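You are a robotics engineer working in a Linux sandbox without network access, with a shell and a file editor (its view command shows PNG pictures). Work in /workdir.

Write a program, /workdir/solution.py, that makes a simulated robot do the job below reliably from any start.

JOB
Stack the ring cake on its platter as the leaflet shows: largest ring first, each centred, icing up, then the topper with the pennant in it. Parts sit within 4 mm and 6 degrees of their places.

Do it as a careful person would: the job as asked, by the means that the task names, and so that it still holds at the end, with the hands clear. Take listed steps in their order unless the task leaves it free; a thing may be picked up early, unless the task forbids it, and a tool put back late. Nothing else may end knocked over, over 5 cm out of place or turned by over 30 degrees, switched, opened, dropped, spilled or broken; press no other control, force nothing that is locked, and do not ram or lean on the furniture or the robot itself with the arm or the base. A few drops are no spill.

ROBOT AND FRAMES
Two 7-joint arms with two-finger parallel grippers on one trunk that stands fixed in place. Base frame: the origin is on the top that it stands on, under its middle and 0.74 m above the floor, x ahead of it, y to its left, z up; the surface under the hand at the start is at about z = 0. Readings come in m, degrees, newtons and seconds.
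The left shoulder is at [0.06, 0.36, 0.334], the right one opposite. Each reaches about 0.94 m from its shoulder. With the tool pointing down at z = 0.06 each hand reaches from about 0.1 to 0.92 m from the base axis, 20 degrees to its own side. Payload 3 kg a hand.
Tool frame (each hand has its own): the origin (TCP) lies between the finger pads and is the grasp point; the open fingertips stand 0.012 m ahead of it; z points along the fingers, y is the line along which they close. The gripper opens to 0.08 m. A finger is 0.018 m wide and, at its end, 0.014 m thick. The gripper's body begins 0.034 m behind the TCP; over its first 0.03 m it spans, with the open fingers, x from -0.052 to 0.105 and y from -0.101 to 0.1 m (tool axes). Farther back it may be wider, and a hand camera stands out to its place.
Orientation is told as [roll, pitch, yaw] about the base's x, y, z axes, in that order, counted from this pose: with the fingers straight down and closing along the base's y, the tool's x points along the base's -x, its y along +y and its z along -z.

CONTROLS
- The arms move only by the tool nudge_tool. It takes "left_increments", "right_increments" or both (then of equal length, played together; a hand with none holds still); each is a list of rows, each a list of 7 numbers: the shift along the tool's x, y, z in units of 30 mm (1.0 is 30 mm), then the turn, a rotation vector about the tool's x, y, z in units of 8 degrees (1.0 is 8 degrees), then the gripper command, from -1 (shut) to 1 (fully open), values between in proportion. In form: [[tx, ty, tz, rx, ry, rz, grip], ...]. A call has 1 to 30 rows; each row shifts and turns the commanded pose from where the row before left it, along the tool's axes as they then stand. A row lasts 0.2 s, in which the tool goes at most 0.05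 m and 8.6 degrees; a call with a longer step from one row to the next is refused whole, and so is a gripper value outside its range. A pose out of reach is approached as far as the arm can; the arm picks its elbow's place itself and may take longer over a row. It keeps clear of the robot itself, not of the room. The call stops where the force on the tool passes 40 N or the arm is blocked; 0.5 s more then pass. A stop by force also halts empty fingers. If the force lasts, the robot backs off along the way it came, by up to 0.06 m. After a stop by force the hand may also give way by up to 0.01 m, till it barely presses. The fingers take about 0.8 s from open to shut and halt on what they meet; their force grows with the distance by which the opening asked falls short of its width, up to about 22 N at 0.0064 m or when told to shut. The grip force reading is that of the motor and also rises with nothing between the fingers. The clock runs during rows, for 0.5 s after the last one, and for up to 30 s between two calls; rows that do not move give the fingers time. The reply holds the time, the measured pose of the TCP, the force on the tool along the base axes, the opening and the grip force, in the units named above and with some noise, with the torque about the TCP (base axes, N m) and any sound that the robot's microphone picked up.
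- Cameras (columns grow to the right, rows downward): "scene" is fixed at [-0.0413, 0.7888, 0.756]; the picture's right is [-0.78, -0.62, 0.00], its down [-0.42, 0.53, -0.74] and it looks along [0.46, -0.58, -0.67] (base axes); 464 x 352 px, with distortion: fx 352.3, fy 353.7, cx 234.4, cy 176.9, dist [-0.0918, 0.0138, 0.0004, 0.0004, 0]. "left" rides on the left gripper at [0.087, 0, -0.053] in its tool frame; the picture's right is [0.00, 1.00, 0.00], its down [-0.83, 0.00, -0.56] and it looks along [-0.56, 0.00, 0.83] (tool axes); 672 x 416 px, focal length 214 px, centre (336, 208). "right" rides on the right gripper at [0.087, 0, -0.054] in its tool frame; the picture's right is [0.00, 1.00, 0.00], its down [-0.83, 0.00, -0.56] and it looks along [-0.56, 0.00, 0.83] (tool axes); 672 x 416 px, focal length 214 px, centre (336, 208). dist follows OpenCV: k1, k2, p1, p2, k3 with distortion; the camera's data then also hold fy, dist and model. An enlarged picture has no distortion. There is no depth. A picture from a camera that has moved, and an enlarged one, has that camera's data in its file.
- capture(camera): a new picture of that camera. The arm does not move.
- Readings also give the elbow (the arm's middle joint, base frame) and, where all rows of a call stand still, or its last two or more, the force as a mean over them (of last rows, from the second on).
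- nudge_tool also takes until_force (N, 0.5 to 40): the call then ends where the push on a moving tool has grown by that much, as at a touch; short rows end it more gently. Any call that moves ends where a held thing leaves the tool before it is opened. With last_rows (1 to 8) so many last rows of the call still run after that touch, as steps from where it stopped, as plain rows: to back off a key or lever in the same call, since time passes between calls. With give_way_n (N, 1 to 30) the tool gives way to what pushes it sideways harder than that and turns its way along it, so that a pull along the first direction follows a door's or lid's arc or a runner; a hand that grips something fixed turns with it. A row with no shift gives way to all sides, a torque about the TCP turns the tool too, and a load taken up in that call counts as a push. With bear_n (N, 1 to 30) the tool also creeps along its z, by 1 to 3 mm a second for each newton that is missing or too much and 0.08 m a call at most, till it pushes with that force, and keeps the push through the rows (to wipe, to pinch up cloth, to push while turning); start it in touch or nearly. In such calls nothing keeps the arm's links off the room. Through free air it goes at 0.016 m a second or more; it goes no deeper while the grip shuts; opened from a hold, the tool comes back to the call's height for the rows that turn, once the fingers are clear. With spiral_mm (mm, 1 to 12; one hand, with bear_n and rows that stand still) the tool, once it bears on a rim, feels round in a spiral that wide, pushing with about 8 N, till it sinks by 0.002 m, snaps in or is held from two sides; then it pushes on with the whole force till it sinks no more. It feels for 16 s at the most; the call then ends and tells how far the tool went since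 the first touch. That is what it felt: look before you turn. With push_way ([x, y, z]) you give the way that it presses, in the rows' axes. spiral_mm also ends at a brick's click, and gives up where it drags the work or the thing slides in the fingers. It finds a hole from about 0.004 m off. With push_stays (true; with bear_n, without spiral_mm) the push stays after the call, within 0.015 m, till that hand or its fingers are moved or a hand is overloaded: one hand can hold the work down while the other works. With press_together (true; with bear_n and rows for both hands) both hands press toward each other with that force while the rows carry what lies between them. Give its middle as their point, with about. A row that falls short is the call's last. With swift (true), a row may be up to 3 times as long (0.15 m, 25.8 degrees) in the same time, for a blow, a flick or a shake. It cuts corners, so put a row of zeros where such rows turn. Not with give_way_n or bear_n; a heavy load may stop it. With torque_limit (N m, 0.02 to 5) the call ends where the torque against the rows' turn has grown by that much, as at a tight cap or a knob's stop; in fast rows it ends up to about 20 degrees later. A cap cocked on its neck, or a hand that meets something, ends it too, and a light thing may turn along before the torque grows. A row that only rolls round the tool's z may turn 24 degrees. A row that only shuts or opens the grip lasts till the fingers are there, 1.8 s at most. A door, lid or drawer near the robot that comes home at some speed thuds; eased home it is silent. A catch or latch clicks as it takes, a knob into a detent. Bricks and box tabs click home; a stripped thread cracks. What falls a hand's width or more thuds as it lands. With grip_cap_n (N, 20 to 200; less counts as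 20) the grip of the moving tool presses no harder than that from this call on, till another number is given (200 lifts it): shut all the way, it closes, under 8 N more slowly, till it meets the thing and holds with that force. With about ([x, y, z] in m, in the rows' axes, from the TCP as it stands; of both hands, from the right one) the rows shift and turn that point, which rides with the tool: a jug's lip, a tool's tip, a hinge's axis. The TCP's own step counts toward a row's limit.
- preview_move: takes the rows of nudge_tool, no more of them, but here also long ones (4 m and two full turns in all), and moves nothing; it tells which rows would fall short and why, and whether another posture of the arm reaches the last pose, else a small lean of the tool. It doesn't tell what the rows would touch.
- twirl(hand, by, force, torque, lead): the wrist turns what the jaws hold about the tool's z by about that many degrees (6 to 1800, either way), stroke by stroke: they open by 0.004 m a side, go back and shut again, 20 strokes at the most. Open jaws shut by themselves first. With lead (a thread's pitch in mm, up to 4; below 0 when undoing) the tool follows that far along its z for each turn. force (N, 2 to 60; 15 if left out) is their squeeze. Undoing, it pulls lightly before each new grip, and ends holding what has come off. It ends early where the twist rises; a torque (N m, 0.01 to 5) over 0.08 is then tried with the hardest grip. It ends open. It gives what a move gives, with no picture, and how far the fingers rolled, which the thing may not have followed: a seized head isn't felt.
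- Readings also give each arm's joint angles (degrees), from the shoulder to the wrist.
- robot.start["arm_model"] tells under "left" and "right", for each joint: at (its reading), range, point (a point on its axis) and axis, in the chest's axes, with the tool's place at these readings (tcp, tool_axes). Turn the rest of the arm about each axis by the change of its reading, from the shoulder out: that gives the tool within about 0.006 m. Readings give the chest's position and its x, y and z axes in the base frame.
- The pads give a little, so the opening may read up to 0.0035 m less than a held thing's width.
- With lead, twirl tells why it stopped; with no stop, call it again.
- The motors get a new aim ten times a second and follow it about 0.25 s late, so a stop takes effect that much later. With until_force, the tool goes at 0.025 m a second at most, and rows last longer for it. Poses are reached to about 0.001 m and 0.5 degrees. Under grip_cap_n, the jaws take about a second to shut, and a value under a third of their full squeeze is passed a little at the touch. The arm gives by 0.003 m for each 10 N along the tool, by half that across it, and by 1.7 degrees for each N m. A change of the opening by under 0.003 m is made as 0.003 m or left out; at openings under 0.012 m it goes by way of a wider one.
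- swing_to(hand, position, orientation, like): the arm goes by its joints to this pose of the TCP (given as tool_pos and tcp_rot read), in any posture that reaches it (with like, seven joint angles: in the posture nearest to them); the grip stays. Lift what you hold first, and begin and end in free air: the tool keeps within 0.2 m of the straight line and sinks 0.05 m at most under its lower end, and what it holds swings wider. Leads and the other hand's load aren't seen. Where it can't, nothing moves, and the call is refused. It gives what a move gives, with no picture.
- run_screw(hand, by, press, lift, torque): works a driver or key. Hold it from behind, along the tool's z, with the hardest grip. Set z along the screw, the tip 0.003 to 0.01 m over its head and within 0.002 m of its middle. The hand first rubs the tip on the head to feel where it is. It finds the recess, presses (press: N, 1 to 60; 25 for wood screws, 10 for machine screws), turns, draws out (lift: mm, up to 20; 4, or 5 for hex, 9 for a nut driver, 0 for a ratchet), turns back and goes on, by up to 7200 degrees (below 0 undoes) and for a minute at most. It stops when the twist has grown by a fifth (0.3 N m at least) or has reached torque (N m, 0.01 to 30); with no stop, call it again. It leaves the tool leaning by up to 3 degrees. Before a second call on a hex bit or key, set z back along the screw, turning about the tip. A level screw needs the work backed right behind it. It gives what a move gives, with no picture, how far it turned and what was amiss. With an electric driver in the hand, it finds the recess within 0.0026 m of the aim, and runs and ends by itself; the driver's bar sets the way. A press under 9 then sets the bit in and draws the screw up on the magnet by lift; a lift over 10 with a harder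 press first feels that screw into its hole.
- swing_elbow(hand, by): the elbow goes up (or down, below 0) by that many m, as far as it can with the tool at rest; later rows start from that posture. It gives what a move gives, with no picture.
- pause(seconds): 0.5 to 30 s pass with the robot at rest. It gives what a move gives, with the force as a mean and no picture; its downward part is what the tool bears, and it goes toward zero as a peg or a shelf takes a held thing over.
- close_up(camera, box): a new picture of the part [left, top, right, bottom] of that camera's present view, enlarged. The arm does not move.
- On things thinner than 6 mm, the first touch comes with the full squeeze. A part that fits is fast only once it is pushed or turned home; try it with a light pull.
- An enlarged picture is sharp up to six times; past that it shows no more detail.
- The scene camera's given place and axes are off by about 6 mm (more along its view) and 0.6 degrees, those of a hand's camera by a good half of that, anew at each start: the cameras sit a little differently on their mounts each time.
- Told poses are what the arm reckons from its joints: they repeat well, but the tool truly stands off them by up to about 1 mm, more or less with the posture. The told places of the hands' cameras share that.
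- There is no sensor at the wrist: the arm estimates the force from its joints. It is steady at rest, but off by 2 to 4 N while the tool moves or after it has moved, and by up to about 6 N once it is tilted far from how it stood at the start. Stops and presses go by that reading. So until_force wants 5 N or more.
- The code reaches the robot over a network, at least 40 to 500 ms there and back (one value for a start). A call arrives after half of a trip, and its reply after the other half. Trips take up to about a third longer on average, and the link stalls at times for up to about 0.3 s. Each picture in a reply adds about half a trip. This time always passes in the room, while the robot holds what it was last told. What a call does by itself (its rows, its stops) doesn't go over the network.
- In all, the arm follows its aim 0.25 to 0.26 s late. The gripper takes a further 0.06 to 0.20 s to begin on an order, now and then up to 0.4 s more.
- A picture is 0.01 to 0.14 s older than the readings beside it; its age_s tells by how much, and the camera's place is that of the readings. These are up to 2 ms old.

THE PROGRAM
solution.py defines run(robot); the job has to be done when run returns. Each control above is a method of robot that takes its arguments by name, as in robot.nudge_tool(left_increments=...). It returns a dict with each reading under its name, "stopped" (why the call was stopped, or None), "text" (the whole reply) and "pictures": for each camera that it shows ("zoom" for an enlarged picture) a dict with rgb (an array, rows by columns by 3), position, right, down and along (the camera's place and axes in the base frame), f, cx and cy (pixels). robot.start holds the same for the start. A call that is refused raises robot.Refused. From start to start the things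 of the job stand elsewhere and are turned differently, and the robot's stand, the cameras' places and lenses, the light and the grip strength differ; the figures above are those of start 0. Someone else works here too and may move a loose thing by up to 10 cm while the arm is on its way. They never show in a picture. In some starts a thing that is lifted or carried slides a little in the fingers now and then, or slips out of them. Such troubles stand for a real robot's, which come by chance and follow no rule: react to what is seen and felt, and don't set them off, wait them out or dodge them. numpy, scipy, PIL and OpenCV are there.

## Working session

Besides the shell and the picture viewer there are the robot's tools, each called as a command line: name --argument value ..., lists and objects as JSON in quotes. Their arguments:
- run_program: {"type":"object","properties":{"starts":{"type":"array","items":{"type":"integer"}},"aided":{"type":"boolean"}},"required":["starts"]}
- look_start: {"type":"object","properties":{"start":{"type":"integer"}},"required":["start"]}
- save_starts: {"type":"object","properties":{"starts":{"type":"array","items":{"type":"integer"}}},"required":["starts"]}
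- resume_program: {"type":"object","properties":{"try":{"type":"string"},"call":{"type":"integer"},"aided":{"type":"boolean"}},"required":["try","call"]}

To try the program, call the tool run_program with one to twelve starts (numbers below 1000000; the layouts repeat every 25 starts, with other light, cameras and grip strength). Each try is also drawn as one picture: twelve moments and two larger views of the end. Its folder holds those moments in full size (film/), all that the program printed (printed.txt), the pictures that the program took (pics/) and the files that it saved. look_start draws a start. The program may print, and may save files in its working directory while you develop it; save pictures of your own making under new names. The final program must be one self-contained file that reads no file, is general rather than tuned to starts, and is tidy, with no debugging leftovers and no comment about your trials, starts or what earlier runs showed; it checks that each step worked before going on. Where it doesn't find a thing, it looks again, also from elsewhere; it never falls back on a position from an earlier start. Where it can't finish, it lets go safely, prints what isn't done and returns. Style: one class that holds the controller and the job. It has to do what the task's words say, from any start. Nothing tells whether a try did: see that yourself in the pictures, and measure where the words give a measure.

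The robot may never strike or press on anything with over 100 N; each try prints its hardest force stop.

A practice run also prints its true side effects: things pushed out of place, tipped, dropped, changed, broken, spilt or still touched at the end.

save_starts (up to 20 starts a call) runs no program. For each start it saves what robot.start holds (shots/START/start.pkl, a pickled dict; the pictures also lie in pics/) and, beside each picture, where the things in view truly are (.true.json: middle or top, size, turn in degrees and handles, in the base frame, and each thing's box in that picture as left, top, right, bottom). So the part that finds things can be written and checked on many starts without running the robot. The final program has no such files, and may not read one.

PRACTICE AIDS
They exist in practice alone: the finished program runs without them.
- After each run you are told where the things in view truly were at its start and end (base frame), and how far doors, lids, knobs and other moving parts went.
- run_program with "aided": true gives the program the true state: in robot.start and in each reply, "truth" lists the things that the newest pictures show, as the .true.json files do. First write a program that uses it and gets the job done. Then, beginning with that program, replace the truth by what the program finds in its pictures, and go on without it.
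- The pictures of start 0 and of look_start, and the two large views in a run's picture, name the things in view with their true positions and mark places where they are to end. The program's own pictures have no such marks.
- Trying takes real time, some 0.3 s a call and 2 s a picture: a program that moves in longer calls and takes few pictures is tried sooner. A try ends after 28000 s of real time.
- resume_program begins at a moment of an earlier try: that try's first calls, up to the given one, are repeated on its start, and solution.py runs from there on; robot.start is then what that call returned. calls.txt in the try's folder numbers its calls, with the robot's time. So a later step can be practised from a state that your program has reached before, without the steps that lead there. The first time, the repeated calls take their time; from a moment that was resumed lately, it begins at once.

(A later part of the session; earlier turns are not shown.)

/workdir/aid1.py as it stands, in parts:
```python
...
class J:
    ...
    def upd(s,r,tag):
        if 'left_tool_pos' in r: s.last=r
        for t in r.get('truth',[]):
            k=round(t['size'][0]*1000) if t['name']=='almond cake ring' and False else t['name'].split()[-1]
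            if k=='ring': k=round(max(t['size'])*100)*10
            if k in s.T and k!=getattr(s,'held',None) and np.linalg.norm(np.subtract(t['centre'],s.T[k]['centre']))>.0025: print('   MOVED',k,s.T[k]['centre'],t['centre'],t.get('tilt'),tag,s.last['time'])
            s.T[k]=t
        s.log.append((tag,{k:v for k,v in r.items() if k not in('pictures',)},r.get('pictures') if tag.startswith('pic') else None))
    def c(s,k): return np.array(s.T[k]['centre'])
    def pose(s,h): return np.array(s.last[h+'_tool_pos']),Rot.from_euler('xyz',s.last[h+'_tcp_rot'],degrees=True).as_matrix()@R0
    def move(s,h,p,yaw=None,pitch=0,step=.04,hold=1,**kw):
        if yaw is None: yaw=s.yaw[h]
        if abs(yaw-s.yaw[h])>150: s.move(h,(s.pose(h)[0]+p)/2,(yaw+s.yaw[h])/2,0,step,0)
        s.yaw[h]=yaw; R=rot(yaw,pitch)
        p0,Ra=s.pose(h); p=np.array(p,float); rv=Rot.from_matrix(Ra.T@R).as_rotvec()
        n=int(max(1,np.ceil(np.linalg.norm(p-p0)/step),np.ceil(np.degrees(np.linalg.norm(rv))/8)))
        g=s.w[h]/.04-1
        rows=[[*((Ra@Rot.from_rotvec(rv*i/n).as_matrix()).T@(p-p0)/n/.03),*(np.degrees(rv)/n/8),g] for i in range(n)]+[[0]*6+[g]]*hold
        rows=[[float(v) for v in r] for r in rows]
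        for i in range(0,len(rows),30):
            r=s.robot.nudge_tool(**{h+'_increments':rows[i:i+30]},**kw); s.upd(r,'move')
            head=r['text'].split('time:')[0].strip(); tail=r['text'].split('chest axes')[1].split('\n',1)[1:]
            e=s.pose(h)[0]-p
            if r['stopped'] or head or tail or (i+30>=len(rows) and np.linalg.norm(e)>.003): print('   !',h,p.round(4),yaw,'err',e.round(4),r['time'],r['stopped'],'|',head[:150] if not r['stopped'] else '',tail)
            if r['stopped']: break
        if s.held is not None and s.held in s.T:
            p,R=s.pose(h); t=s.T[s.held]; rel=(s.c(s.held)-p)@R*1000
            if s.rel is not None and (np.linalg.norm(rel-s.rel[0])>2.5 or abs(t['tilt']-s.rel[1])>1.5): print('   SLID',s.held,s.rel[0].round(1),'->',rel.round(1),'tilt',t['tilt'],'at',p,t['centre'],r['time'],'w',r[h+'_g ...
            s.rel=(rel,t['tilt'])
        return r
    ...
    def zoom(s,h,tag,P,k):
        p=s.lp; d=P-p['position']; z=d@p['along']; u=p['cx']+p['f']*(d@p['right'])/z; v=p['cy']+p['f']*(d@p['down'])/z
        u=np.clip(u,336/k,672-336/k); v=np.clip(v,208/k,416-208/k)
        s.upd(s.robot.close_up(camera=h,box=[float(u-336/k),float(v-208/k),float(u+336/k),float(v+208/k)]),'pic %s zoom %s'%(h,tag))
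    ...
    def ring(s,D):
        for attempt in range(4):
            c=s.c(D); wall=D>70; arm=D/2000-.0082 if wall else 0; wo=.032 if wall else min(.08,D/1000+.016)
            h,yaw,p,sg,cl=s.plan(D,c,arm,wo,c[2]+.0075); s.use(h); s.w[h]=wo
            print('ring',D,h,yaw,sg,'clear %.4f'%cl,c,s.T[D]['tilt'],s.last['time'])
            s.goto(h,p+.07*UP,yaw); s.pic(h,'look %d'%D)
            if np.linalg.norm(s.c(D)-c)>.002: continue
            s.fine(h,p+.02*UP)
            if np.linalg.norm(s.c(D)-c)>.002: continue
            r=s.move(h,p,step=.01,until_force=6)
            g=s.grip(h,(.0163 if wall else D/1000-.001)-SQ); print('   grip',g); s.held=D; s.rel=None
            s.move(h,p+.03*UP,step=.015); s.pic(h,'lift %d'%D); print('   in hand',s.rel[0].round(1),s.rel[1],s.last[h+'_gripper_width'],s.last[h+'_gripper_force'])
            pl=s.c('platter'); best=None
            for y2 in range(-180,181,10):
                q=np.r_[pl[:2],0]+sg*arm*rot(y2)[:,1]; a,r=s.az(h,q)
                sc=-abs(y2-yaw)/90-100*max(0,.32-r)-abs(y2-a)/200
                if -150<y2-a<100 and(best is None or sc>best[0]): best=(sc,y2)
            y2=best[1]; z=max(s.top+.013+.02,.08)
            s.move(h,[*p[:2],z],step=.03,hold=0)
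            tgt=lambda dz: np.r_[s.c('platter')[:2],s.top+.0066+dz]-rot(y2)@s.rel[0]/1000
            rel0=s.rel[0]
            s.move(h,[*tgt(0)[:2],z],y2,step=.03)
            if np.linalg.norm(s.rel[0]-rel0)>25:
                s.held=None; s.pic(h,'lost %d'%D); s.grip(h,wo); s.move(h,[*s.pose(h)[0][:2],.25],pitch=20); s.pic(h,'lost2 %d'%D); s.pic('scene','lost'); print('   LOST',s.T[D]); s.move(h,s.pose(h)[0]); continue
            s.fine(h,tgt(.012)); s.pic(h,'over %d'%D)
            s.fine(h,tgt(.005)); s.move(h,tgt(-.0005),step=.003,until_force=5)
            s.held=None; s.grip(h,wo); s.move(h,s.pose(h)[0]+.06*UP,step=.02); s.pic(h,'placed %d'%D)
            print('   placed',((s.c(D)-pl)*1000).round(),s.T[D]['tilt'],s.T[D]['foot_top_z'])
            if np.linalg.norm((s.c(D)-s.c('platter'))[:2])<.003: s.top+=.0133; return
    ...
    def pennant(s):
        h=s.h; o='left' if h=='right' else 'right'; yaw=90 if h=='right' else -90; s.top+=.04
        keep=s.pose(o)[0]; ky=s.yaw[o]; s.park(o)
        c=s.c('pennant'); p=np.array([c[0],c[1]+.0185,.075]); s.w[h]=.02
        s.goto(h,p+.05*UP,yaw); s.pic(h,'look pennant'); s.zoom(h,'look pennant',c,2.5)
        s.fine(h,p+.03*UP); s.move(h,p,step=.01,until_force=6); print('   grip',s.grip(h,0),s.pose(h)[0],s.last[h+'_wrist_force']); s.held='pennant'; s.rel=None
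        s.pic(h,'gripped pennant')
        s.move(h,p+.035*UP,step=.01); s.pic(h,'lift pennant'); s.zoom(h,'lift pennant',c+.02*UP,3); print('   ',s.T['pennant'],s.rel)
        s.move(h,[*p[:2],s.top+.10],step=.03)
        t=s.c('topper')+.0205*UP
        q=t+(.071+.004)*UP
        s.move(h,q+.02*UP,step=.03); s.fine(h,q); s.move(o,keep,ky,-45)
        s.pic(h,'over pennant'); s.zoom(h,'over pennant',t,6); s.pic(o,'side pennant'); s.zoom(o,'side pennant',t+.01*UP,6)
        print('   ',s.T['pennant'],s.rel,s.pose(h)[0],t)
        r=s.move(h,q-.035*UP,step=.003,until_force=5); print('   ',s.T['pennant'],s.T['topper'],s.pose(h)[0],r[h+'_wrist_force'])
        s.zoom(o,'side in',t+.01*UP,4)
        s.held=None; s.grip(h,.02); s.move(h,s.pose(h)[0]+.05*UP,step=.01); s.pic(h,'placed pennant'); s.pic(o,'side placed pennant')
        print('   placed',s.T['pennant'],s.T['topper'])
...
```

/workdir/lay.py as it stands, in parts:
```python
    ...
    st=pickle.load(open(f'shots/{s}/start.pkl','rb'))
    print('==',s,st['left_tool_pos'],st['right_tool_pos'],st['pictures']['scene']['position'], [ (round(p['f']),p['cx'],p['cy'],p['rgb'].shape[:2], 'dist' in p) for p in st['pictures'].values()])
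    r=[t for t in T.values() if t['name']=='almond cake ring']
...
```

```bash
cd /workdir; grep -v "stops so far" runs/008_start1/printed.txt | cut -c1-250 | head -30; grep "stopped in row" runs/008_start1/printed.txt | cut -c1-160 | head -3
```

```text
T 150 0 z 0.0189 [(13, 15.0, 7.8, 1.8), (10, 13.0, 11.7, 1.3), (10.0, [-0.4, -66.8, 7.7], 0), (5.6, [0.4, -66.9, 7.5], 1), (5.6, [0.3, -67.0, 7.3], 1)]
   MOVED 150 [0.44, -0.205, 0.012] [0.435, -0.206, 0.012] 0 raw 21.4
T 150 8 z 0.0179 [(13, 13.6, 2.1, 1.7), (10, 11.4, 6.5, 1.3), (4.2, [5.3, -65.5, 7.6], 1), (3.5, [5.6, -65.9, 8.1], 1), (3.6, [5.9, -65.5, 8.5], 1)]
   MOVED 150 [0.435, -0.204, 0.012] [0.443, -0.2, 0.012] 0 raw 32.7
   ! right [ 0.4166 -0.0798  0.0485] 16 err [-0.0005  0.0003  0.    ] 36.8 stopped in row 4 (right hand): the held thing left the tool; the commanded pose is now the measured one |  ['stopped in row 4 (right hand): the held thing left the tool; the c
   MOVED 50 [0.44, -0.205, 0.012] [0.443, -0.22, 0.012] 0 move 38.3
   SLID 150 [ -6.1 -64.7   9.6] -> [-23.   -4.7  30.4] tilt 7 at [ 0.4166 -0.1398  0.0484] [0.44, -0.138, 0.018] 38.3 w 0.0103 0.0
   SLID 150 [-23.   -4.7  30.4] -> [-22.7  -4.6   1.6] tilt 7 at [ 0.4169 -0.1397  0.0196] [0.44, -0.138, 0.018] 39.4 w 0.0103 0.0
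T 150 16 z 0.0182 [(13, 12.5, 3.0, 1.9), (10, 11.4, 7.2, 1.3), (5.8, [-5.6, -65.0, 7.9], 1), (7.5, [-6.1, -64.7, 9.6], 0), (0.0, [-23.0, -4.7, 30.4], 7)]
   MOVED 150 [0.439, -0.138, 0.018] [0.445, -0.133, 0.024] 2 raw 47.9
   SLID 150 [ -3.5 -64.1   5.7] -> [  19.  -117.6   32. ] tilt 8 at [ 0.413  -0.0166  0.0486] [0.443, -0.132, 0.017] 50.5 w 0.0112 0.1
   SLID 150 [  19.  -117.6   32. ] -> [ -4.9 -62.   31.8] tilt 8 at [ 0.4133 -0.0773  0.0487] [0.443, -0.132, 0.017] 52.0 w 0.0112 0.1
   SLID 150 [ -4.9 -62.   31.8] -> [ -3.8 -62.6  24.6] tilt 5 at [ 0.4141 -0.0763  0.0415] [0.443, -0.132, 0.017] 53.1 w 0.0112 0.0
T 150 24 z 0.0298 [(11, 9.9, 25.1, 3.2), (21.5, [-3.5, -64.1, 5.7], 2), (0.1, [19.0, -117.6, 32.0], 8), (0.1, [-4.9, -62.0, 31.8], 8)]
   MOVED 150 [0.443, -0.132, 0.017] [0.447, -0.14, 0.017] 8 move 56.7
   SLID 50 [ 0.   0.4 36.5] -> [ 24.7 -54.5  36.4] tilt 0 at [ 0.4435 -0.1602  0.0485] [0.443, -0.22, 0.012] 64.1 w 0.0431 0.1
   SLID 50 [ 24.7 -54.5  36.4] -> [-0.6 -0.5 36.5] tilt 0 at [ 0.4422 -0.2199  0.0485] [0.443, -0.22, 0.012] 65.4 w 0.0431 0.0
   SLID 50 [-0.6 -0.5 36.5] -> [-0.4  0.8 23.3] tilt 0 at [ 0.4429 -0.2209  0.0353] [0.443, -0.22, 0.012] 66.5 w 0.0431 0.1
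T 50 24 z 0.0349 [(46, 46.2, 0.0, 1.6), (43, 43.1, 0.0, 1.1), (0.1, [0.0, 0.4, 36.5], 0), (0.1, [24.7, -54.5, 36.4], 0), (0.0, [-0.6, -0.5, 36.5], 0)]
   ! right [ 0.4166 -0.0798  0.0485] 16 err [-0.0005  0.0003  0.    ] 36.8 stopped in row 4 (right hand): the held thing left the tool; the commanded pose is no
   ! right [ 0.4128 -0.077   0.0185] 24 err [-0.0005  0.0007  0.0113] 44.7 stopped in row 1 (right hand): the force on the tool passed its limit at 40 N (the re
   ! right [ 0.4128 -0.077   0.0195] 24 err [0.0013 0.0007 0.022 ] 53.1 stopped in row 2 (right hand): the force on the tool passed its limit at 40 N (the readi
```

```bash
cd /workdir; cat > job.py <<'EOF'
"""Stacks a ring cake on its platter and crowns it with the topper and the pennant."""
import cv2
import numpy as np
from scipy.spatial.transform import Rotation

UP = np.array([0.0, 0.0, 1.0])
FINGERS_DOWN = np.diag([-1.0, 1.0, -1.0])
HANDS = ("right", "left")

RINGS = tuple(range(150, 40, -10))
RING_HEIGHT = 0.01325
RING_WALL = 0.0168
PLATTER_RADIUS = 0.089
PLATTER_HEIGHT = 0.020
TOPPER_HEIGHT = 0.031
PEG_LENGTH = 0.010
PENNANT_LENGTH = 0.085
TIP_AHEAD = 0.012


def frame(position, rotation=None):
    pose = np.eye(4)
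    pose[:3, 3] = position
    if rotation is not None:
        pose[:3, :3] = rotation
    return pose


def turn(vector):
    return Rotation.from_rotvec(vector).as_matrix()


def facing(yaw, pitch=0.0):
    return Rotation.from_euler("yz", [pitch, yaw], degrees=True).as_matrix() @ FINGERS_DOWN


def raised(pose, height):
    return frame(height * UP) @ pose


def place_points(pose, points):
    return points @ pose[:3, :3].T + pose[:3, 3]


def circle(radius, height, count):
    angle = np.linspace(0, 2 * np.pi, count, endpoint=False)
    return np.c_[radius * np.cos(angle), radius * np.sin(angle), np.full(count, height)]


class RingCake:
    def __init__(self, robot):
        self.robot = robot
        self.readings = robot.start
        chest = np.array(robot.start["chest position"])
        self.shoulder = {h: chest + robot.start["arm_model"][h]["point"][0] for h in HANDS}
        self.aim = {h: self.tool(h) for h in HANDS}
        self.opening = {h: 0.08 for h in HANDS}
        self.held = {h: None for h in HANDS}
        self.working = set(HANDS)
        self.things = {}
        self.fixtures = np.zeros((0, 4))
        self.board_z = 0.005

    # ------------------------------------------------------------------ controller

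    def tool(self, hand):
        rotation = Rotation.from_euler("xyz", self.readings[hand + "_tcp_rot"], degrees=True)
        return frame(self.readings[hand + "_tool_pos"], rotation.as_matrix() @ FINGERS_DOWN)

    def nudge(self, hand, rows, **options):
        self.readings = self.robot.nudge_tool(**{hand + "_increments": rows}, **options)
        return self.readings["stopped"]

    def move(self, hand, path, step=0.04, settle=1, **options):
        grip = self.opening[hand] / 0.04 - 1
        rows, poses, last = [], [], self.aim[hand]
        for goal in path:
            shift = goal[:3, 3] - last[:3, 3]
            spin = Rotation.from_matrix(last[:3, :3].T @ goal[:3, :3]).as_rotvec()
            length = max(np.linalg.norm(shift) / step, np.degrees(np.linalg.norm(spin)) / 8.3)
            count = int(np.ceil(length - 1e-6))
            for _ in range(count):
                rows.append([*(last[:3, :3].T @ shift / count / 0.03), *(np.degrees(spin) / count / 8), grip])
                last = frame(last[:3, 3] + shift / count, last[:3, :3] @ turn(spin / count))
                poses.append(last)
        rows += [[0.0] * 6 + [grip]] * settle
        poses += [last] * settle
        for first in range(0, len(rows), 30):
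            stopped = self.nudge(hand, np.array(rows[first:first + 30]).tolist(), **options)
            self.aim[hand] = poses[first:first + 30][-1]
            if stopped or np.linalg.norm((self.tool(hand) - self.aim[hand])[:3, 3]) > 0.004:
                self.aim[hand] = self.tool(hand)
                return False
        return True

    def set_opening(self, hand, *widths):
        self.opening[hand] = widths[-1]
        rows = [[0.0] * 6 + [float(width / 0.04 - 1)] for width in widths + widths[-1:]]
        if self.nudge(hand, rows):
            self.aim[hand] = self.tool(hand)
        return self.readings[hand + "_gripper_width"], self.readings[hand + "_gripper_force"]

    def posture(self, hand, pose):
        axis = pose[:3, 2]
        flange = pose[:3, 3] - 0.207 * axis - self.shoulder[hand]
        outward = pose[:3, :3].T @ flange
        span = np.hypot(np.hypot(*outward[:2]) - 0.088, outward[2])
        roll = (np.degrees(np.arctan2(-outward[1], -outward[0])) + 225) % 360 - 225
        return span, roll

    def ease(self, hand, pose):
        span, roll = self.posture(hand, pose)
        return min((span - 0.230) / 0.05, (0.709 - span) / 0.03, (roll + 180) / 40, (100 - roll) / 20, 1.0)

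    # ------------------------------------------------------------------ room

    def shape(self, name):
        if name in RINGS:
            parts = [(circle(name / 2000 - RING_WALL / 2, RING_HEIGHT / 2, name // 3), RING_WALL / 2)]
        elif name == "platter":
            parts = [(circle(radius, -0.01, count), 0.01) for radius, count in ((0.08, 60), (0.05, 20), (0.02, 8))]
        elif name == "topper":
            parts = [(circle(0.011, 0.003, 10), 0.005), (np.outer([0.001, 0.012, 0.022], UP), 0.012)]
        else:
            flag = [[0, -out, z] for z in (0.058, 0.065, 0.072) for out in np.arange(0.006, 0.04, 0.006)]
            parts = [(np.outer(np.arange(0.004, 0.082, 0.004), UP), 0.0045), (np.array(flag), 0.004)]
        return np.vstack([np.c_[points, np.full(len(points), radius)] for points, radius in parts])

    def obstacles(self, *ignored):
        balls = [self.fixtures]
        for name, pose in self.things.items():
            if name not in ignored:
                shape = self.shape(name)
                balls.append(np.c_[place_points(pose, shape[:, :3]), shape[:, 3]])
        return np.vstack(balls)

    def hand_boxes(self, opening, load=None):
        spans = [(-0.02, 0.02, -0.102, 0.102, -0.11, -0.034), (-0.055, 0.03, -0.018, 0.018, -0.11, -0.05),
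                 (0.02, 0.118, -0.016, 0.016, -0.1, -0.048), (-0.05, 0.05, -0.05, 0.093, -0.3, -0.11)]
        for side in (1, -1):
            for half, thick, back, front in ((0.009, 0.014, -0.008, TIP_AHEAD), (0.0105, 0.021, -0.02, -0.008),
                                             (0.0105, 0.026, -0.034, -0.02)):
                spans.append((-half, half, *sorted((side * opening / 2, side * (opening / 2 + thick))), back, front))
        spans = np.array(spans)
        centres, halves = (spans[:, ::2] + spans[:, 1::2]) / 2, (spans[:, 1::2] - spans[:, ::2]) / 2
        if load:
            shape = self.shape(load[0])[::2]
            centres = np.vstack([centres, place_points(load[1], shape[:, :3])])
            halves = np.vstack([halves, 0.8 * np.repeat(shape[:, 3:], 3, axis=1)])
        return centres, halves

    def clearance(self, pose, boxes, balls):
        local = (balls[:, :3] - pose[:3, 3]) @ pose[:3, :3]
        near = (np.abs(local[:, :2]).max(1) < 0.18) & (local[:, 2] < 0.14)
        outside = np.abs(local[near, None] - boxes[0]) - boxes[1]
        gaps = np.linalg.norm(np.maximum(outside, 0), axis=2) + np.minimum(outside.max(2), 0) - balls[near, 3:]
        return gaps.min(initial=0.05)

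    def travel(self, hand, goal):
        for other in self.working - {hand}:
            self.park(other)
        self.working.add(hand)
        return self.cross(hand, goal)

    def cross(self, hand, goal):
        start, load, base = self.aim[hand], self.held[hand], self.shoulder[hand]
        ends = np.array([start[:3, 3], goal[:3, 3]]) - base
        swing = np.radians(self.posture(hand, goal)[1] - self.posture(hand, start)[1])
        swing += np.diff(np.arctan2(ends[:, 1], ends[:, 0]))[0]
        lean = Rotation.from_matrix((turn(swing * UP) @ start[:3, :3]).T @ goal[:3, :3]).as_rotvec()
        step = 0.028 if load else 0.04
        count = int(max(np.linalg.norm((ends[1] - ends[0])[:2]) / step,
                        np.degrees(np.hypot(swing, np.linalg.norm(lean))) / 7.5)) + 1
        nearest = min(0.34, *np.hypot(ends[:, 0], ends[:, 1]))
        boxes = self.hand_boxes(self.opening[hand], load)
        balls = self.obstacles(load and load[0])
        margin, floor = (0.012, 0.028) if load else (0.025, 0.05)
        path = []
        for part in np.linspace(0, 1, count + 1):
            point = ends[0] + part * (ends[1] - ends[0])
            point[:2] *= max(1, nearest / np.hypot(*point[:2]))
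            pose = frame(base + point, turn(part * swing * UP) @ start[:3, :3] @ turn(part * lean))
            if load:
                pose[2, 3] = min(start[2, 3], goal[2, 3])
            lowest = (place_points(pose, boxes[0])[:, 2] - boxes[1] @ np.abs(pose[2, :3])).min()
            pose[2, 3] += max(0, self.board_z + floor - lowest)
            while self.clearance(pose, boxes, balls) < margin and pose[2, 3] < 0.4:
                pose[2, 3] += 0.005
            path.append(pose)
        heights = np.array([pose[2, 3] for pose in path])
        heights = np.max([heights, np.r_[heights[1:], 0], np.r_[0, heights[:-1]]], axis=0)
        heights = np.minimum(np.maximum.accumulate(heights), np.maximum.accumulate(heights[::-1])[::-1])
        for pose, height in zip(path, heights):
            pose[2, 3] = height
        return self.move(hand, path + [goal], step=0.04 if load else 0.048)

    def park(self, hand):
        base = self.shoulder[hand]
        self.working.discard(hand)
        return self.cross(hand, frame(base + [0.3, np.copysign(0.26, base[1]), 0.04], facing(0)))

    def view_pose(self, hand, eye, pitch):
        best, best_score = None, -np.inf
        boxes, balls = self.hand_boxes(self.opening[hand]), self.obstacles()
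        roll = self.posture(hand, self.aim[hand])[1]
        for yaw in range(0, 360, 15):
            rotation = facing(yaw, pitch)
            pose = frame(eye - rotation @ [0.087, 0, -0.053], rotation)
            ease = self.ease(hand, pose)
            score = ease - abs(self.posture(hand, pose)[1] - roll) / 180
            if ease > 0 and score > best_score and self.clearance(pose, boxes, balls) > 0.025:
                best, best_score = pose, score
        return best

    # ------------------------------------------------------------------ planning

    def seat(self, name):
        platter = self.things["platter"][:3, 3]
        if name in RINGS:
            return frame(platter + RINGS.index(name) * RING_HEIGHT * UP)
        if name == "topper":
            return frame([*self.things[RINGS[-1]][:2, 3], platter[2] + len(RINGS) * RING_HEIGHT])
        return frame(self.things["topper"][:3, 3] + 0.012 * UP)

    def grip_plan(self, name):
        if name == "topper":
            return [0.0], TOPPER_HEIGHT - 0.002, 0.042
        if name == "pennant":
            return [0.0], 0.071, 0.024
        if name <= 70:
            return [0.0], TIP_AHEAD + 0.0015, min(0.08, name / 1000 + 0.016)
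        reach = name / 2000 - RING_WALL / 2
        return [reach, -reach], TIP_AHEAD + 0.0015, 0.031

    def grip_choices(self, hand, name, pose, offset, balls):
        _, height, opening = self.grip_plan(name)
        boxes = self.hand_boxes(opening)
        balls = balls[np.linalg.norm(balls[:, :2] - pose[:2, 3], axis=1) < 0.25]
        choices = []
        for yaw in ((90, 270) if name == "pennant" else range(0, 360, 10)):
            rotation = facing(yaw)
            grasp = frame(pose[:3, 3] + height * UP + offset * rotation[:, 1], rotation)
            ease = min(self.ease(hand, grasp), self.ease(hand, raised(grasp, 0.05)))
            if ease > 0:
                room = min(self.clearance(raised(grasp, z), boxes, balls) for z in (0, 0.03))
                if room > 0.001:
                    choices.append((ease + 2 * min(room / 0.012, 1), self.posture(hand, grasp)[1], grasp))
        return choices

    def plan(self, name, goal):
        best, best_score = None, -np.inf
        stack = [ring for ring in RINGS if ring in self.things
                 and np.linalg.norm((self.things[ring] - self.things["platter"])[:2, 3]) < 0.01] + ["platter"]
        def others(pose):
            on_stack = np.linalg.norm((pose - self.things["platter"])[:2, 3]) < 0.02
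            return self.obstacles(name, *(stack if on_stack else []))
        for hand in HANDS:
            for offset in self.grip_plan(name)[0]:
                picks = self.grip_choices(hand, name, self.things[name], offset, others(self.things[name]))
                drops = self.grip_choices(hand, name, goal, offset, others(goal)) if picks else []
                roll = self.posture(hand, self.aim[hand])[1]
                for pick_score, pick_roll, grasp in picks:
                    for drop_score, drop_roll, release in drops:
                        swing = np.degrees(np.arccos(np.clip(grasp[:3, 0] @ release[:3, 0], -1, 1)))
                        if abs(drop_roll - pick_roll) > 150 or (name == "pennant" and swing > 1):
                            continue
                        score = pick_score + drop_score - swing / 150 - abs(pick_roll - roll) / 500
                        score += 0.5 * (hand == "right")
                        if score > best_score:
                            best, best_score = (hand, grasp, release), score
        return best

    def free_spot(self, name):
        (x0, y0), (x1, y1) = self.board
        radius = name / 2000
        spots = np.array([[x, y, self.board_z] for x in np.arange(x0 + radius + 0.01, x1 - radius - 0.02, 0.01)
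                          for y in np.arange(y0 + radius + 0.03, y1 - radius, 0.01)])
        balls = self.obstacles(name)
        balls = balls[balls[:, 2] < 0.06]
        room = np.array([(np.linalg.norm(balls[:, :2] - spot[:2], axis=1) - balls[:, 3]).min() for spot in spots])
        away = np.linalg.norm(spots - self.things[name][:3, 3], axis=1)
        off_platter = np.linalg.norm((spots - self.things["platter"][:3, 3])[:, :2], axis=1) - PLATTER_RADIUS
        score = 8 * np.minimum(room - radius, 0.035) + 3 * np.minimum(off_platter - radius, 0.05) - away
        for index in np.argsort(-score):
            if room[index] > radius + 0.008 and self.ease("right", frame(spots[index], facing(0))) >= 1:
                return frame(spots[index])
        return None

    # ------------------------------------------------------------------ handling

    def close_on(self, hand, name):
        if name not in RINGS:
            width = 0.024 if name == "topper" else 0.006
            reading, force = self.set_opening(hand, width + 0.003, max(width - 0.0065, 0))
            return abs(reading - width) < 0.003 and force > 8
        if name <= 70:
            size = name / 1000
            _, force = self.set_opening(hand, size + 0.002, size - 0.001, size - 0.004)
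            if force < 2.5:
                _, force = self.set_opening(hand, size - 0.007)
            return True
        _, force = self.set_opening(hand, 0.019, 0.016, 0.013)
        if force < 6.5:
            _, force = self.set_opening(hand, 0.010)
        return force > 1.5

    def let_go(self, hand, name):
        self.held[hand] = None
        self.set_opening(hand, self.grip_plan(name)[2])
        self.move(hand, [raised(self.aim[hand], 0.03)], step=0.015, settle=0)

    def pick(self, hand, name, grasp):
        self.opening[hand] = self.grip_plan(name)[2]
        for height in (0.075, 0.024):
            before = self.things[name][:3, 3].copy()
            target = raised(grasp, height)
            if not (self.travel(hand, target) if height > 0.05 else self.move(hand, [target])):
                return False
            if not self.see(hand, name, "look%d" % (height * 1000)):
                return False
            shift = self.things[name][:3, 3] - before
            if np.linalg.norm(shift) > 0.006:
                return False
            grasp = frame([*shift[:2], 0]) @ grasp
        self.move(hand, [raised(grasp, 0.017)], settle=0)
        if not self.move(hand, [grasp], step=0.003, until_force=6):
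            self.move(hand, [raised(self.aim[hand], 0.04)])
            return False
        if not self.close_on(hand, name):
            self.let_go(hand, name)
            return False
        self.held[hand] = (name, np.linalg.inv(self.tool(hand)) @ self.things[name])
        self.move(hand, [raised(grasp, 0.028)], step=0.012)
        return self.see_held(hand, "lift")

    def put(self, hand, name, goal, release):
        stacking = goal is None
        def target(gap):
            spot = (self.seat(name) if stacking else goal)[:3, 3]
            return frame(spot + gap * UP - release[:3, :3] @ self.held[hand][1][:3, 3], release[:3, :3])
        above = 0.014 + (PEG_LENGTH if name == "topper" else 0.02 if name == "pennant" else 0)
        arrived = self.cross(hand, target(above))
        if not self.see_held(hand, "over"):
            return False
        if not arrived and not (self.cross(hand, target(above)) and self.see_held(hand, "over")):
            return False
        self.before_lowering(hand, name, target)
        self.move(hand, [target(above - 0.008)], settle=0)
        self.move(hand, [target(0.0007)], step=0.002, until_force=5)
        self.at_release(hand, name)
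        self.let_go(hand, name)
        return True

    def check_view(self, hand, name):
        centre = self.things[name][:3, 3]
        for h in (hand, "right"):
            pose = self.view_pose(h, centre + 0.19 * UP, 22)
            if pose is not None:
                self.travel(h, pose)
                return self.see(h, name, "check")

    def seated(self, name):
        offset = (self.things[name] - self.seat(name))[:3, 3]
        return np.hypot(*offset[:2]) < 0.0025 and abs(offset[2]) < 0.005

    def install(self, name):
        for _ in range(6):
            if self.seated(name):
                return True
            goal = None
            plan = self.plan(name, self.seat(name))
            if plan is None and name in RINGS:
                goal = self.free_spot(name)
                plan = self.plan(name, goal)
            if plan is None:
                return False
            hand, grasp, release = plan
            self.note("plan", name, hand, goal, grasp, release)
            if self.pick(hand, name, grasp) and self.put(hand, name, goal, release):
                self.things[name] = self.seat(name) if goal is None else goal
                if goal is None:
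                    self.check_view(hand, name)
            else:
                self.recover(hand, name)
        return self.seated(name)

    def run(self):
        self.survey()
        for name in (*RINGS, "topper", "pennant"):
            if not self.install(name):
                print("not done:", name)
                break
        for hand in list(self.working):
            self.park(hand)
EOF
cat > dev.py <<'EOF'
import sys,pickle,time; sys.path.insert(0,'/workdir')
from job import *
def key(t):
    k=t['name'].split()[-1]
    return k
class Spy:
    """logs every call; keeps the truth"""
    def __init__(s,robot):
        s.r=robot; s.start=robot.start; s.Refused=robot.Refused; s.log=[]; s.T={}; s.tag=''; s.held=None; s.time=0; s.last=robot.start; s.upd('start',robot.start,{})
    def upd(s,m,r,kw):
        if 'time' in r: s.time=r['time']; s.last=r
        for t in r.get('truth',[]):
            k=key(t)
            if k=='ring': k=int(round(max(t['size'])*100)*10)
            if k in s.T and k!=s.held and k not in('t-shirt',) and np.linalg.norm(np.subtract(t['centre'],s.T[k]['centre']))>.0025: print('   MOVED',k,s.T[k]['centre'],t['centre'],'tilt',t.get('tilt'),m,s.time,'L',s.last['left_tool_pos'],'R',s.last['right_tool_pos'])
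            s.T[k]=t
        if r.get('stopped') or r.get('heard') or 'out of reach' in r.get('text',''): print('   !',s.time,m,str(r.get('stopped'))[:110],r.get('heard'),'OUT' if 'out of reach' in r.get('text','') else '')
        s.log.append(dict(m=m,tag=s.tag,r={k:v for k,v in r.items() if k not in('text','truth','pictures')},pictures=r.get('pictures'),T=dict(s.T),held=s.held,last={k:v for k,v in s.last.items() if k.startswith(('left','right','time'))}))
    def __getattr__(s,m):
        f=getattr(s.r,m)
        def call(**kw):
            r=f(**kw); s.upd(m,r,kw); return r
        return call
class Aided(RingCake):
    def true(s,k):
        t=s.robot.T[k]; c=np.array(t['centre'],float)
        if k in RINGS: c[2]-=.0068
        elif k=='platter': c[2]+=.01
        elif k=='topper': c[2]-=.0105
        else: c+=[0,.0185 if True else 0,-.042]
        return frame(c)
    def note(s,w,name,hand,goal,grasp,release):
        f=lambda T:(T[:3,3].round(3).tolist(),round(np.degrees(np.arctan2(-T[1,0],-T[0,0]))))
        print(name,hand,'relay' if goal is not None else '',f(grasp),f(release),s.robot.time)
    def pic(s,h,tag):
        s.robot.tag=tag; s.lp=s.robot.capture(camera=h)['pictures'][h]; s.robot.tag=''
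    def zoom(s,h,tag,P,k):
        p=s.lp; d=P-p['position']; z=d@p['along']; u=p['cx']+p['f']*(d@p['right'])/z; v=p['cy']+p['f']*(d@p['down'])/z
        u=np.clip(u,336/k,672-336/k); v=np.clip(v,208/k,416-208/k); s.robot.tag='zoom '+tag
        s.robot.close_up(camera=h,box=[float(u-336/k),float(v-208/k),float(u+336/k),float(v+208/k)]); s.robot.tag=''
    def see(s,h,name,tag):
        s.pic(h,'%s %s'%(tag,name))
        if name not in RINGS: s.zoom(h,'%s %s'%(tag,name),s.things[name][:3,3]+(.02 if name=='topper' else .045)*UP,3 if name=='topper' else 2)
        for k in s.things: s.things[k]=s.true(k)
        if tag=='check': print('   placed',((s.things[name]-s.seat(name))[:3,3]*1000).round(),s.robot.T[name]['tilt'],s.robot.T[name]['foot_top_z'],s.robot.T[name]['yaw'])
        return True
    def close_on(s,h,name):
        s.robot.held=name; ok=super().close_on(h,name); s.g=(s.opening[h],s.readings[h+'_gripper_width'],s.readings[h+'_gripper_force']); return ok
    def let_go(s,h,name):
        super().let_go(h,name); s.robot.held=None
    def see_held(s,h,tag):
        name=s.held[h][0]; s.pic(h,'%s %s'%(tag,name)); T=s.true(name); rel=np.linalg.inv(s.tool(h))@T
        if name not in RINGS: s.zoom(h,'%s %s'%(tag,name),T[:3,3]+(.005 if name=='topper' else .02)*UP,3)
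        d=(rel-s.held[h][1])[:3,3]*1000
        print('   ',tag,s.g if tag=='lift' else '',d.round(1),'tilt',s.robot.T[name]['tilt'],s.readings[h+'_gripper_width'],s.readings[h+'_gripper_force'],s.robot.time)
        s.things[name]=T
        if np.linalg.norm(d)>20:
            print('   LOST',name,s.robot.T[name],s.tool(h)[:3,3]); s.held[h]=None; return False
        if name!='pennant': s.held[h]=(name,rel)
        return True
    def recover(s,h,name):
        if s.held[h] is None and s.opening[h]<s.grip_plan(name)[2]:
            s.let_go(h,name); s.things[name]=s.true(name)
            pose=s.view_pose(h,np.r_[s.things[name][:2,3],.3],22)
            if pose is not None: s.travel(h,pose); s.pic(h,'lost %s'%name)
            s.pic('scene','lost scene'); s.things[name]=s.true(name); print('   now',s.robot.T[name])
            t=s.robot.T[name]['tilt']
            if 12<t<168 or (name not in RINGS and t>12): raise Stop
    def before_lowering(s,h,name,target):
        if name in RINGS: return
        o='left'; P=s.seat(name)[:3,3]+(.005 if name=='topper' else .025)*UP
        R=facing(-135,-37); look=R@[-.56,0,.83]
        pose=frame(P-.26*look-R@[.087,0,-.053],R); s.opening[o]=.08
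        s.cross(o,pose); s.pic(o,'side %s'%name); s.zoom(o,'side %s'%name,P,6 if name=='topper' else 4); s.P=P
        s.move(h,[target(.013 if name=='topper' else .022)]); s.zoom(o,'side2 %s'%name,P,6); lp=s.lp
        s.pic(h,'near %s'%name); s.zoom(h,'near %s'%name,P,4 if name=='topper' else 6); s.lp=lp
    def at_release(s,h,name):
        if name in RINGS: return
        print('   release at',s.tool(h)[:3,3],s.readings[h+'_wrist_force'],s.robot.T[name]); s.zoom('left','in %s'%name,s.P,4)
        s.held[h]=None; s.set_opening(h,s.grip_plan(name)[2]); s.zoom('left','released %s'%name,s.P,3); print('   released',s.robot.T[name]); s.park('left')
    def seated(s,name):
        if name=='pennant': return np.linalg.norm((s.things[name]-s.seat(name))[:2,3])<.03 and s.things[name][2,3]>.15
        return super().seated(name)
    def survey(s):
        by=s.robot.T['board']['centre'][1]
        s.board=((.195,by-.44),(.525,by+.44))
        Y,Z=np.meshgrid(np.arange(by-.44,by+.44,.015),np.arange(0,.27,.015)); A=np.c_[.535+.5*Z.ravel(),Y.ravel(),Z.ravel(),0*Z.ravel()]
        A=A[np.abs(A[:,1]-by)<.23]
        X,Z=np.meshgrid(np.arange(.2,.53,.015),np.arange(0,.15,.015)); B=np.c_[X.ravel(),by-.445+0*X.ravel(),Z.ravel(),0*Z.ravel()]
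        s.fixtures=np.vstack([A,B])
        for h in('left','right'): s.park(h)
        for h,sg in(('left',1),('right',-1)):
            V={'left':(([.42,.34,.26],0,22),([.42,.40,.17],-110,10),([.42,.30,.15],70,0)),'right':(([.40,-.08,.26],0,22),([.38,-.1,.17],110,10),([.38,.1,.15],-70,0))}[h]
            for p,yaw,pitch in V:
                s.travel(h,frame(p,facing(yaw,pitch))); s.pic(h,'survey')
        for k in(*RINGS,'platter','topper','pennant'): s.things[k]=s.true(k)
        s.fixtures=np.vstack([s.fixtures,[[*s.things['topper'][:2,3],.005,.024],[*s.things['pennant'][:2,3],.01,.018]]])
class Stop(Exception): pass
def run(robot):
    spy=Spy(robot); j=Aided(spy)
    try: j.run()
    except Stop: print('STOP')
    finally: pickle.dump(spy.log,open('log.pkl','wb'))
EOF
cat > solution.py <<'EOF'
import sys; sys.path.insert(0,'/workdir')
from dev import run
EOF
cat > fake.py <<'EOF'
"""kinematic stand-in for dry runs of the planner"""
import pickle,json,sys,numpy as np,time
from dev import *
class Fake:
    class Refused(Exception): pass
    def __init__(s,k):
        s.start=pickle.load(open(f'shots/{k}/start.pkl','rb')); s.r={k:v for k,v in s.start.items() if k!='pictures'}
        T={}
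        for c in('scene','left','right'):
            for kk in (k,):
                d=json.load(open(f'shots/{kk}/pics/000_{c}.true.json')); d=d if isinstance(d,list) else d.get('things',d)
                for t in d: T[(t['name'],round(max(t['size']),2))]=t
        s.T=list(T.values()); s.start['truth']=[dict(t) for t in s.T]; s.hold=None; s.t=0; s.trace=[]
    def pose(s,h): return frame(s.r[h+'_tool_pos'],Rotation.from_euler('xyz',s.r[h+'_tcp_rot'],degrees=True).as_matrix()@FINGERS_DOWN)
    def nudge_tool(s,**kw):
        h='left' if 'left_increments' in kw else 'right'; P=s.pose(h); assert len(kw[h+'_increments'])<=30
        for r in kw[h+'_increments']:
            assert np.linalg.norm(r[:3])*.03<=.05 and np.linalg.norm(r[3:6])*8<=8.6 and abs(r[6])<=1,r
            P=P@frame(np.array(r[:3])*.03,turn(np.radians(r[3:6])*8)); s.t+=.2; s.trace.append((h,P))
            w=(r[6]+1)*.04; name=s.spy.held
            if name and w<s.j.grip_plan(name)[2]-1e-4:
                t=[t for t in s.T if (key(t)==name or(key(t)=='ring' and round(max(t['size'])*1000)==name))][0]
                if s.hold is None: s.hold=np.linalg.inv(P)@frame(t['centre'])
                t['centre']=(P@s.hold)[:3,3].round(4).tolist()
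            else: s.hold=None
        s.t+=.8; s.r.update({h+'_tool_pos':P[:3,3].round(5).tolist(),h+'_tcp_rot':Rotation.from_matrix(P[:3,:3]@FINGERS_DOWN).as_euler('xyz',degrees=True).tolist(),h+'_gripper_width':{'topper':.024,'pennant':.006}.get(s.spy.held,w),h+'_gripper_force':9,'time':round(s.t,1),'stopped':None,'truth':[dict(t) for t in s.T]}); return dict(s.r)
    def capture(s,camera): return {'pictures':{camera:s.start['pictures'][camera]}}
    def close_up(s,**kw): return {}
if __name__=='__main__':
    f=Fake(int(sys.argv[1])); print(len(f.T)); spy=Spy(f); f.spy=spy; j=Aided(spy); f.j=j; t0=time.time(); j.run(); print(time.time()-t0,f.t)
    for h in HANDS:
        A=np.array([j.posture(h,P) for hh,P in f.trace if hh==h]); print(h,A.min(0),A.max(0))
EOF
python3 fake.py 0 | grep -v "lift\|over\|placed" | cut -c1-200
```

```text
16
150 right  ([0.503, -0.182, 0.019], -70) ([0.363, 0.273, 0.038], -70) 37.4
140 right  ([0.392, -0.056, 0.019], -60) ([0.247, 0.219, 0.052], -60) 60.0
130 left  ([0.503, 0.476, 0.019], -110) ([0.353, 0.231, 0.065], -110) 81.0
120 right  ([0.336, 0.064, 0.019], 100) ([0.351, 0.259, 0.078], 100) 109.6
not done: 110
0.5873055458068848 141.60000000000025
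right [   0.2679243  -134.42605613] [ 0.66777449 67.66756956]
left [   0.23223172 -124.60582063] [ 0.40833962 79.47263973]
```

```bash
cd /workdir; python3 - <<'EOF'
s=open('job.py').read()
s=s.replace("(span - 0.230) / 0.05","(span - 0.220) / 0.05")
open('job.py','w').write(s)
EOF
for k in 0 3; do python3 fake.py $k | grep -v "lift\|over\|placed" | cut -c1-150; done
```

```text
16
150 right  ([0.503, -0.182, 0.019], -70) ([0.363, 0.273, 0.038], -70) 37.4
140 right  ([0.392, -0.056, 0.019], -60) ([0.247, 0.219, 0.052], -60) 60.0
130 left  ([0.503, 0.476, 0.019], -110) ([0.353, 0.231, 0.065], -110) 81.0
120 right  ([0.336, 0.064, 0.019], 100) ([0.351, 0.259, 0.078], 100) 109.6
110 left  ([0.357, 0.435, 0.019], -90) ([0.346, 0.242, 0.092], -100) 135.4
100 right  ([0.336, -0.097, 0.019], 80) ([0.341, 0.243, 0.105], 80) 163.0
90 right  ([0.334, -0.187, 0.019], -50) ([0.328, 0.274, 0.118], -50) 190.0
80 right  ([0.443, 0.104, 0.019], -60) ([0.273, 0.234, 0.131], -60) 215.4
70 left relay ([0.465, 0.36, 0.019], -20) ([0.44, 0.13, 0.018], 0) 235.6
70 right  ([0.44, 0.13, 0.018], 90) ([0.3, 0.25, 0.145], 90) 261.6
not done: 60
1.6500053405761719 294.9999999999958
right [   0.23768462 -135.32681186] [ 0.67659557 67.66756956]
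left [   0.2184256  -124.60582063] [ 0.40833962 79.47263973]
16
150 right  ([0.503, -0.232, 0.019], -70) ([0.363, 0.223, 0.038], -70) 37.6
140 right  ([0.392, -0.106, 0.019], -60) ([0.247, 0.169, 0.052], -60) 60.4
130 left  ([0.493, 0.409, 0.019], 50) ([0.343, 0.164, 0.065], 50) 81.4
120 right  ([0.337, 0.005, 0.019], 90) ([0.352, 0.2, 0.078], 90) 109.0
110 right  ([0.28, 0.349, 0.019], 140) ([0.27, 0.164, 0.092], 140) 134.6
100 right  ([0.334, -0.126, 0.019], 110) ([0.339, 0.214, 0.105], 110) 154.8
90 left  ([0.31, -0.269, 0.019], -90) ([0.337, 0.2, 0.118], -90) 176.8
80 right  ([0.438, 0.07, 0.019], 90) ([0.268, 0.2, 0.131], 90) 208.6
70 right  ([0.465, 0.31, 0.019], 120) ([0.3, 0.2, 0.145], 120) 235.2
not done: 60
1.408867359161377 261.1999999999969
right [   0.26203251 -132.55822164] [ 0.70341963 73.55676896]
left [   0.23159869 -111.96792688] [ 0.59853695 84.70040858]
```

```bash
cd /workdir; python3 - <<'EOF'
s=open('job.py').read()
s=s.replace("""            if room[index] > radius + 0.008 and self.ease("right", frame(spots[index], facing(0))) >= 1:
""","""            hover = frame(spots[index] + 0.05 * UP, facing(0))
            if room[index] > radius + 0.008 and min(self.ease(hand, hover) for hand in HANDS) > 0.7:
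""")
open('job.py','w').write(s)
EOF
python3 fake.py 0 | grep -v "lift\|over\|placed" | cut -c1-150 | tail -16;  for k in $(seq 1 24); do python3 fake.py $k 2>&1 | grep -v "lift\|over\|placed\|release" | awk '/^[0-9]+ (left|right)|^topper|^pennant/{printf "%s%s%s ",$1,substr($2,1,1),($3=="relay"?"*":"")} /not done|Error/{printf "%s ",$0} END{print ""}'; done
```

```text
topper right  ([0.3, 0.25, 0.212], -40) ([0.3, 0.25, 0.2], -40) 432.8
   release at [0.3     0.24997 0.2004 ] [0.0, 0.0, 0.0] {'name': 'striped cake topper', 'centre': [0.3, 0.25, 0.193], 'size': [0.032, 0.032, 0.041], '
   released {'name': 'striped cake topper', 'centre': [0.3, 0.25, 0.193], 'size': [0.032, 0.032, 0.041], 'yaw': -90.0, 'tilt': 0, 'foot_top_z': [0.008
topper right  ([0.3, 0.25, 0.212], -40) ([0.3, 0.25, 0.2], -40) 463.8
   release at [0.3     0.24997 0.2004 ] [0.0, 0.0, 0.0] {'name': 'striped cake topper', 'centre': [0.3, 0.25, 0.193], 'size': [0.032, 0.032, 0.041], '
   released {'name': 'striped cake topper', 'centre': [0.3, 0.25, 0.193], 'size': [0.032, 0.032, 0.041], 'yaw': -90.0, 'tilt': 0, 'foot_top_z': [0.008
topper right  ([0.3, 0.25, 0.212], -40) ([0.3, 0.25, 0.2], -40) 494.8
   release at [0.3     0.24997 0.2004 ] [0.0, 0.0, 0.0] {'name': 'striped cake topper', 'centre': [0.3, 0.25, 0.193], 'size': [0.032, 0.032, 0.041], '
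   released {'name': 'striped cake topper', 'centre': [0.3, 0.25, 0.193], 'size': [0.032, 0.032, 0.041], 'yaw': -90.0, 'tilt': 0, 'foot_top_z': [0.008
topper right  ([0.3, 0.25, 0.212], -40) ([0.3, 0.25, 0.2], -40) 525.8
   release at [0.3     0.24997 0.2004 ] [0.0, 0.0, 0.0] {'name': 'striped cake topper', 'centre': [0.3, 0.25, 0.193], 'size': [0.032, 0.032, 0.041], '
   released {'name': 'striped cake topper', 'centre': [0.3, 0.25, 0.193], 'size': [0.032, 0.032, 0.041], 'yaw': -90.0, 'tilt': 0, 'foot_top_z': [0.008
not done: topper
2.51617693901062 562.1999999999956
right [   0.23768462 -135.32681186] [ 0.68079019 67.66756956]
left [   0.2184256  -132.54934735] [ 0.40833962 79.47263973]
150r 140r 130l 120r 110l 100r 90l* 90r 80r 70l* 70r 60l* 60r 50r topperr topperr topperr topperr topperr topperr not done: topper 
150r 140r 130l 120r 110l 100r 90r 80r 70l* 70r 60l* 60r 50r topperr topperr topperr topperr topperr topperr not done: topper 
150r 140r 130l 120r 110r 100r 90l 80r 70r 60l* 60r 50r topperr topperr topperr topperr topperr topperr not done: topper 
150r 140r 130l 120r 110r 100r 90l 80r 70r 60l* 60r 50r topperr topperr topperr topperr topperr topperr not done: topper 
150r 140r 130l 120r 110l 100r 90r 80r 70l* 70r 60l* 60r 50r topperr topperr topperr topperr topperr topperr not done: topper 
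KeyError: 'size' 
150r 140r 130l 120r 110l 100r 90l* 90r 80r 70l* 70r 60l* 60r 50r topperr topperr topperr topperr topperr topperr not done: topper 
150r 140r 130l 120r 110l 100r 90r 80r 70l* 70r 60l* 60r 50r topperr topperr topperr topperr topperr topperr not done: topper 
150r 140r 130l 120r 110r 100r 90l 80r 70r 60l* 60r 50r topperr topperr topperr topperr topperr topperr not done: topper 
150r 140r 130l 120r 110l 100r 90r 80r 70l* 70r 60l* 60r 50r topperr topperr topperr topperr topperr topperr not done: topper 
150r 140r 130l 120r 110r 100r 90l 80r 70r 60l* 60r 50r topperr topperr topperr topperr topperr topperr not done: topper 
150r 140r 130l 120r 110l 100r 90r 80r 70l* 70r 60l* 60r 50r topperr topperr topperr topperr topperr topperr not done: topper 
150r 140r 130l 120r 110l 100r 90r 80r 70l* 70r 60l* 60r 50r topperr topperr topperr topperr topperr topperr not done: topper 
KeyError: 'size' 
150r 140r 130l 120r 110r 100r 90l 80r 70r 60l* 60r 50r topperr topperr topperr topperr topperr topperr not done: topper 
KeyError: 'size' 
150r 140r 130l 120r 110r 100r 90l 80r 70r 60l* 60r 50r topperr topperr topperr topperr topperr topperr not done: topper 
150r 140r 130l 120r 110l 100r 90r 80r 70l* 70r 60l* 60r 50r topperr topperr topperr topperr topperr topperr not done: topper 
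150r 140r 130l 120r 110l 100r 90r 80r 70l* 70r 60l* 60r 50r topperr topperr topperr topperr topperr topperr not done: topper 
150r 140r 130l 120r 110l 100r 90r 80r 70l* 70r 60l* 60r 50r topperr topperr topperr topperr topperr topperr not done: topper 
KeyError: 'size' 
KeyError: 90 
KeyError: 'size' 
KeyError: 'size' 
```

```bash
cd /workdir; python3 - <<'EOF'
s=open('fake.py').read()
s=s.replace("for t in d: T[","for t in d:\n                    if 'size' in t: T[")
s=s.replace("            else: s.hold=None","            elif h=='right' or name in RINGS or not name: s.hold=None")
s=s.replace("if name and w<","if name and (h=='right' or name in RINGS) and w<")
open('fake.py','w').write(s)
EOF
for k in 0 3 6 14 16 21 23 24; do python3 fake.py $k 2>&1 | grep -v "lift\|over\|placed\|release" | awk '/^[0-9]+ (left|right)|^topper|^pennant/{printf "%s%s%s ",$1,substr($2,1,1),($3=="relay"?"*":"")} /not done|Error/{printf "%s ",$0} END{print ""}'; done;  python3 fake.py 0 | grep -v "lift\|over\|placed" | cut -c1-150 | tail -16
```

```text
150r 140r 130l 120r 110l 100r 90r 80r 70l* 70r 60l* 60r 50r topperr pennantr 
150r 140r 130l 120r 110r 100r 90l 80r 70r 60l* 60r 50r topperr pennantr 
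KeyError: 90 
KeyError: 'board' 
KeyError: 'board' 
KeyError: 'board' 
KeyError: 'platter' 
KeyError: 'board' 
90 right  ([0.334, -0.187, 0.019], -50) ([0.328, 0.274, 0.118], -50) 190.0
80 right  ([0.443, 0.104, 0.019], -60) ([0.273, 0.234, 0.131], -60) 215.4
70 left relay ([0.465, 0.36, 0.019], -20) ([0.44, 0.13, 0.018], 0) 235.6
70 right  ([0.44, 0.13, 0.018], 90) ([0.3, 0.25, 0.145], 90) 261.6
60 left relay ([0.33, 0.548, 0.019], -10) ([0.425, 0.135, 0.018], -10) 288.8
60 right  ([0.425, 0.135, 0.018], 90) ([0.3, 0.25, 0.158], 90) 315.6
50 right  ([0.44, -0.205, 0.019], -50) ([0.3, 0.25, 0.171], -50) 342.8
topper right  ([0.485, 0.275, 0.048], -40) ([0.3, 0.25, 0.2], -40) 368.6
   release at [0.3     0.24997 0.2005 ] [0.0, 0.0, 0.0] {'name': 'striped cake topper', 'centre': [0.3, 0.25, 0.182], 'size': [0.032, 0.032, 0.041], '
   released {'name': 'striped cake topper', 'centre': [0.3, 0.25, 0.182], 'size': [0.032, 0.032, 0.041], 'yaw': -90.0, 'tilt': 0, 'foot_top_z': [0.008
pennant right  ([0.485, 0.208, 0.075], 90) ([0.3, 0.25, 0.254], 90) 401.8
   release at [0.3     0.24998 0.2552 ] [0.0, 0.0, 0.0] {'name': 'cake pennant', 'centre': [0.3, 0.2315, 0.2262], 'size': [0.046, 0.009, 0.084], 'yaw'
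   released {'name': 'cake pennant', 'centre': [0.3, 0.2315, 0.2262], 'size': [0.046, 0.009, 0.084], 'yaw': -90.0, 'tilt': 2, 'foot_top_z': [0.004, 0.
2.395639657974243 445.99999999999113
right [   0.23768462 -135.32681186] [ 0.68079019 67.66756956]
left [   0.2184256  -132.54934735] [ 0.40833962 79.47263973]
```

```bash
cd /workdir; python3 - <<'EOF'
s=open('dev.py').read()
s=s.replace("by=s.robot.T['board']['centre'][1]","by=[s.robot.T[k]['centre'][1]+d for k,d in(('board',0),(150,.35),(140,.17),('topper',-.13),(120,.09),(110,-.29)) if k in s.robot.T][0]")
open('dev.py','w').write(s)
EOF
```

```text
(no output)
```

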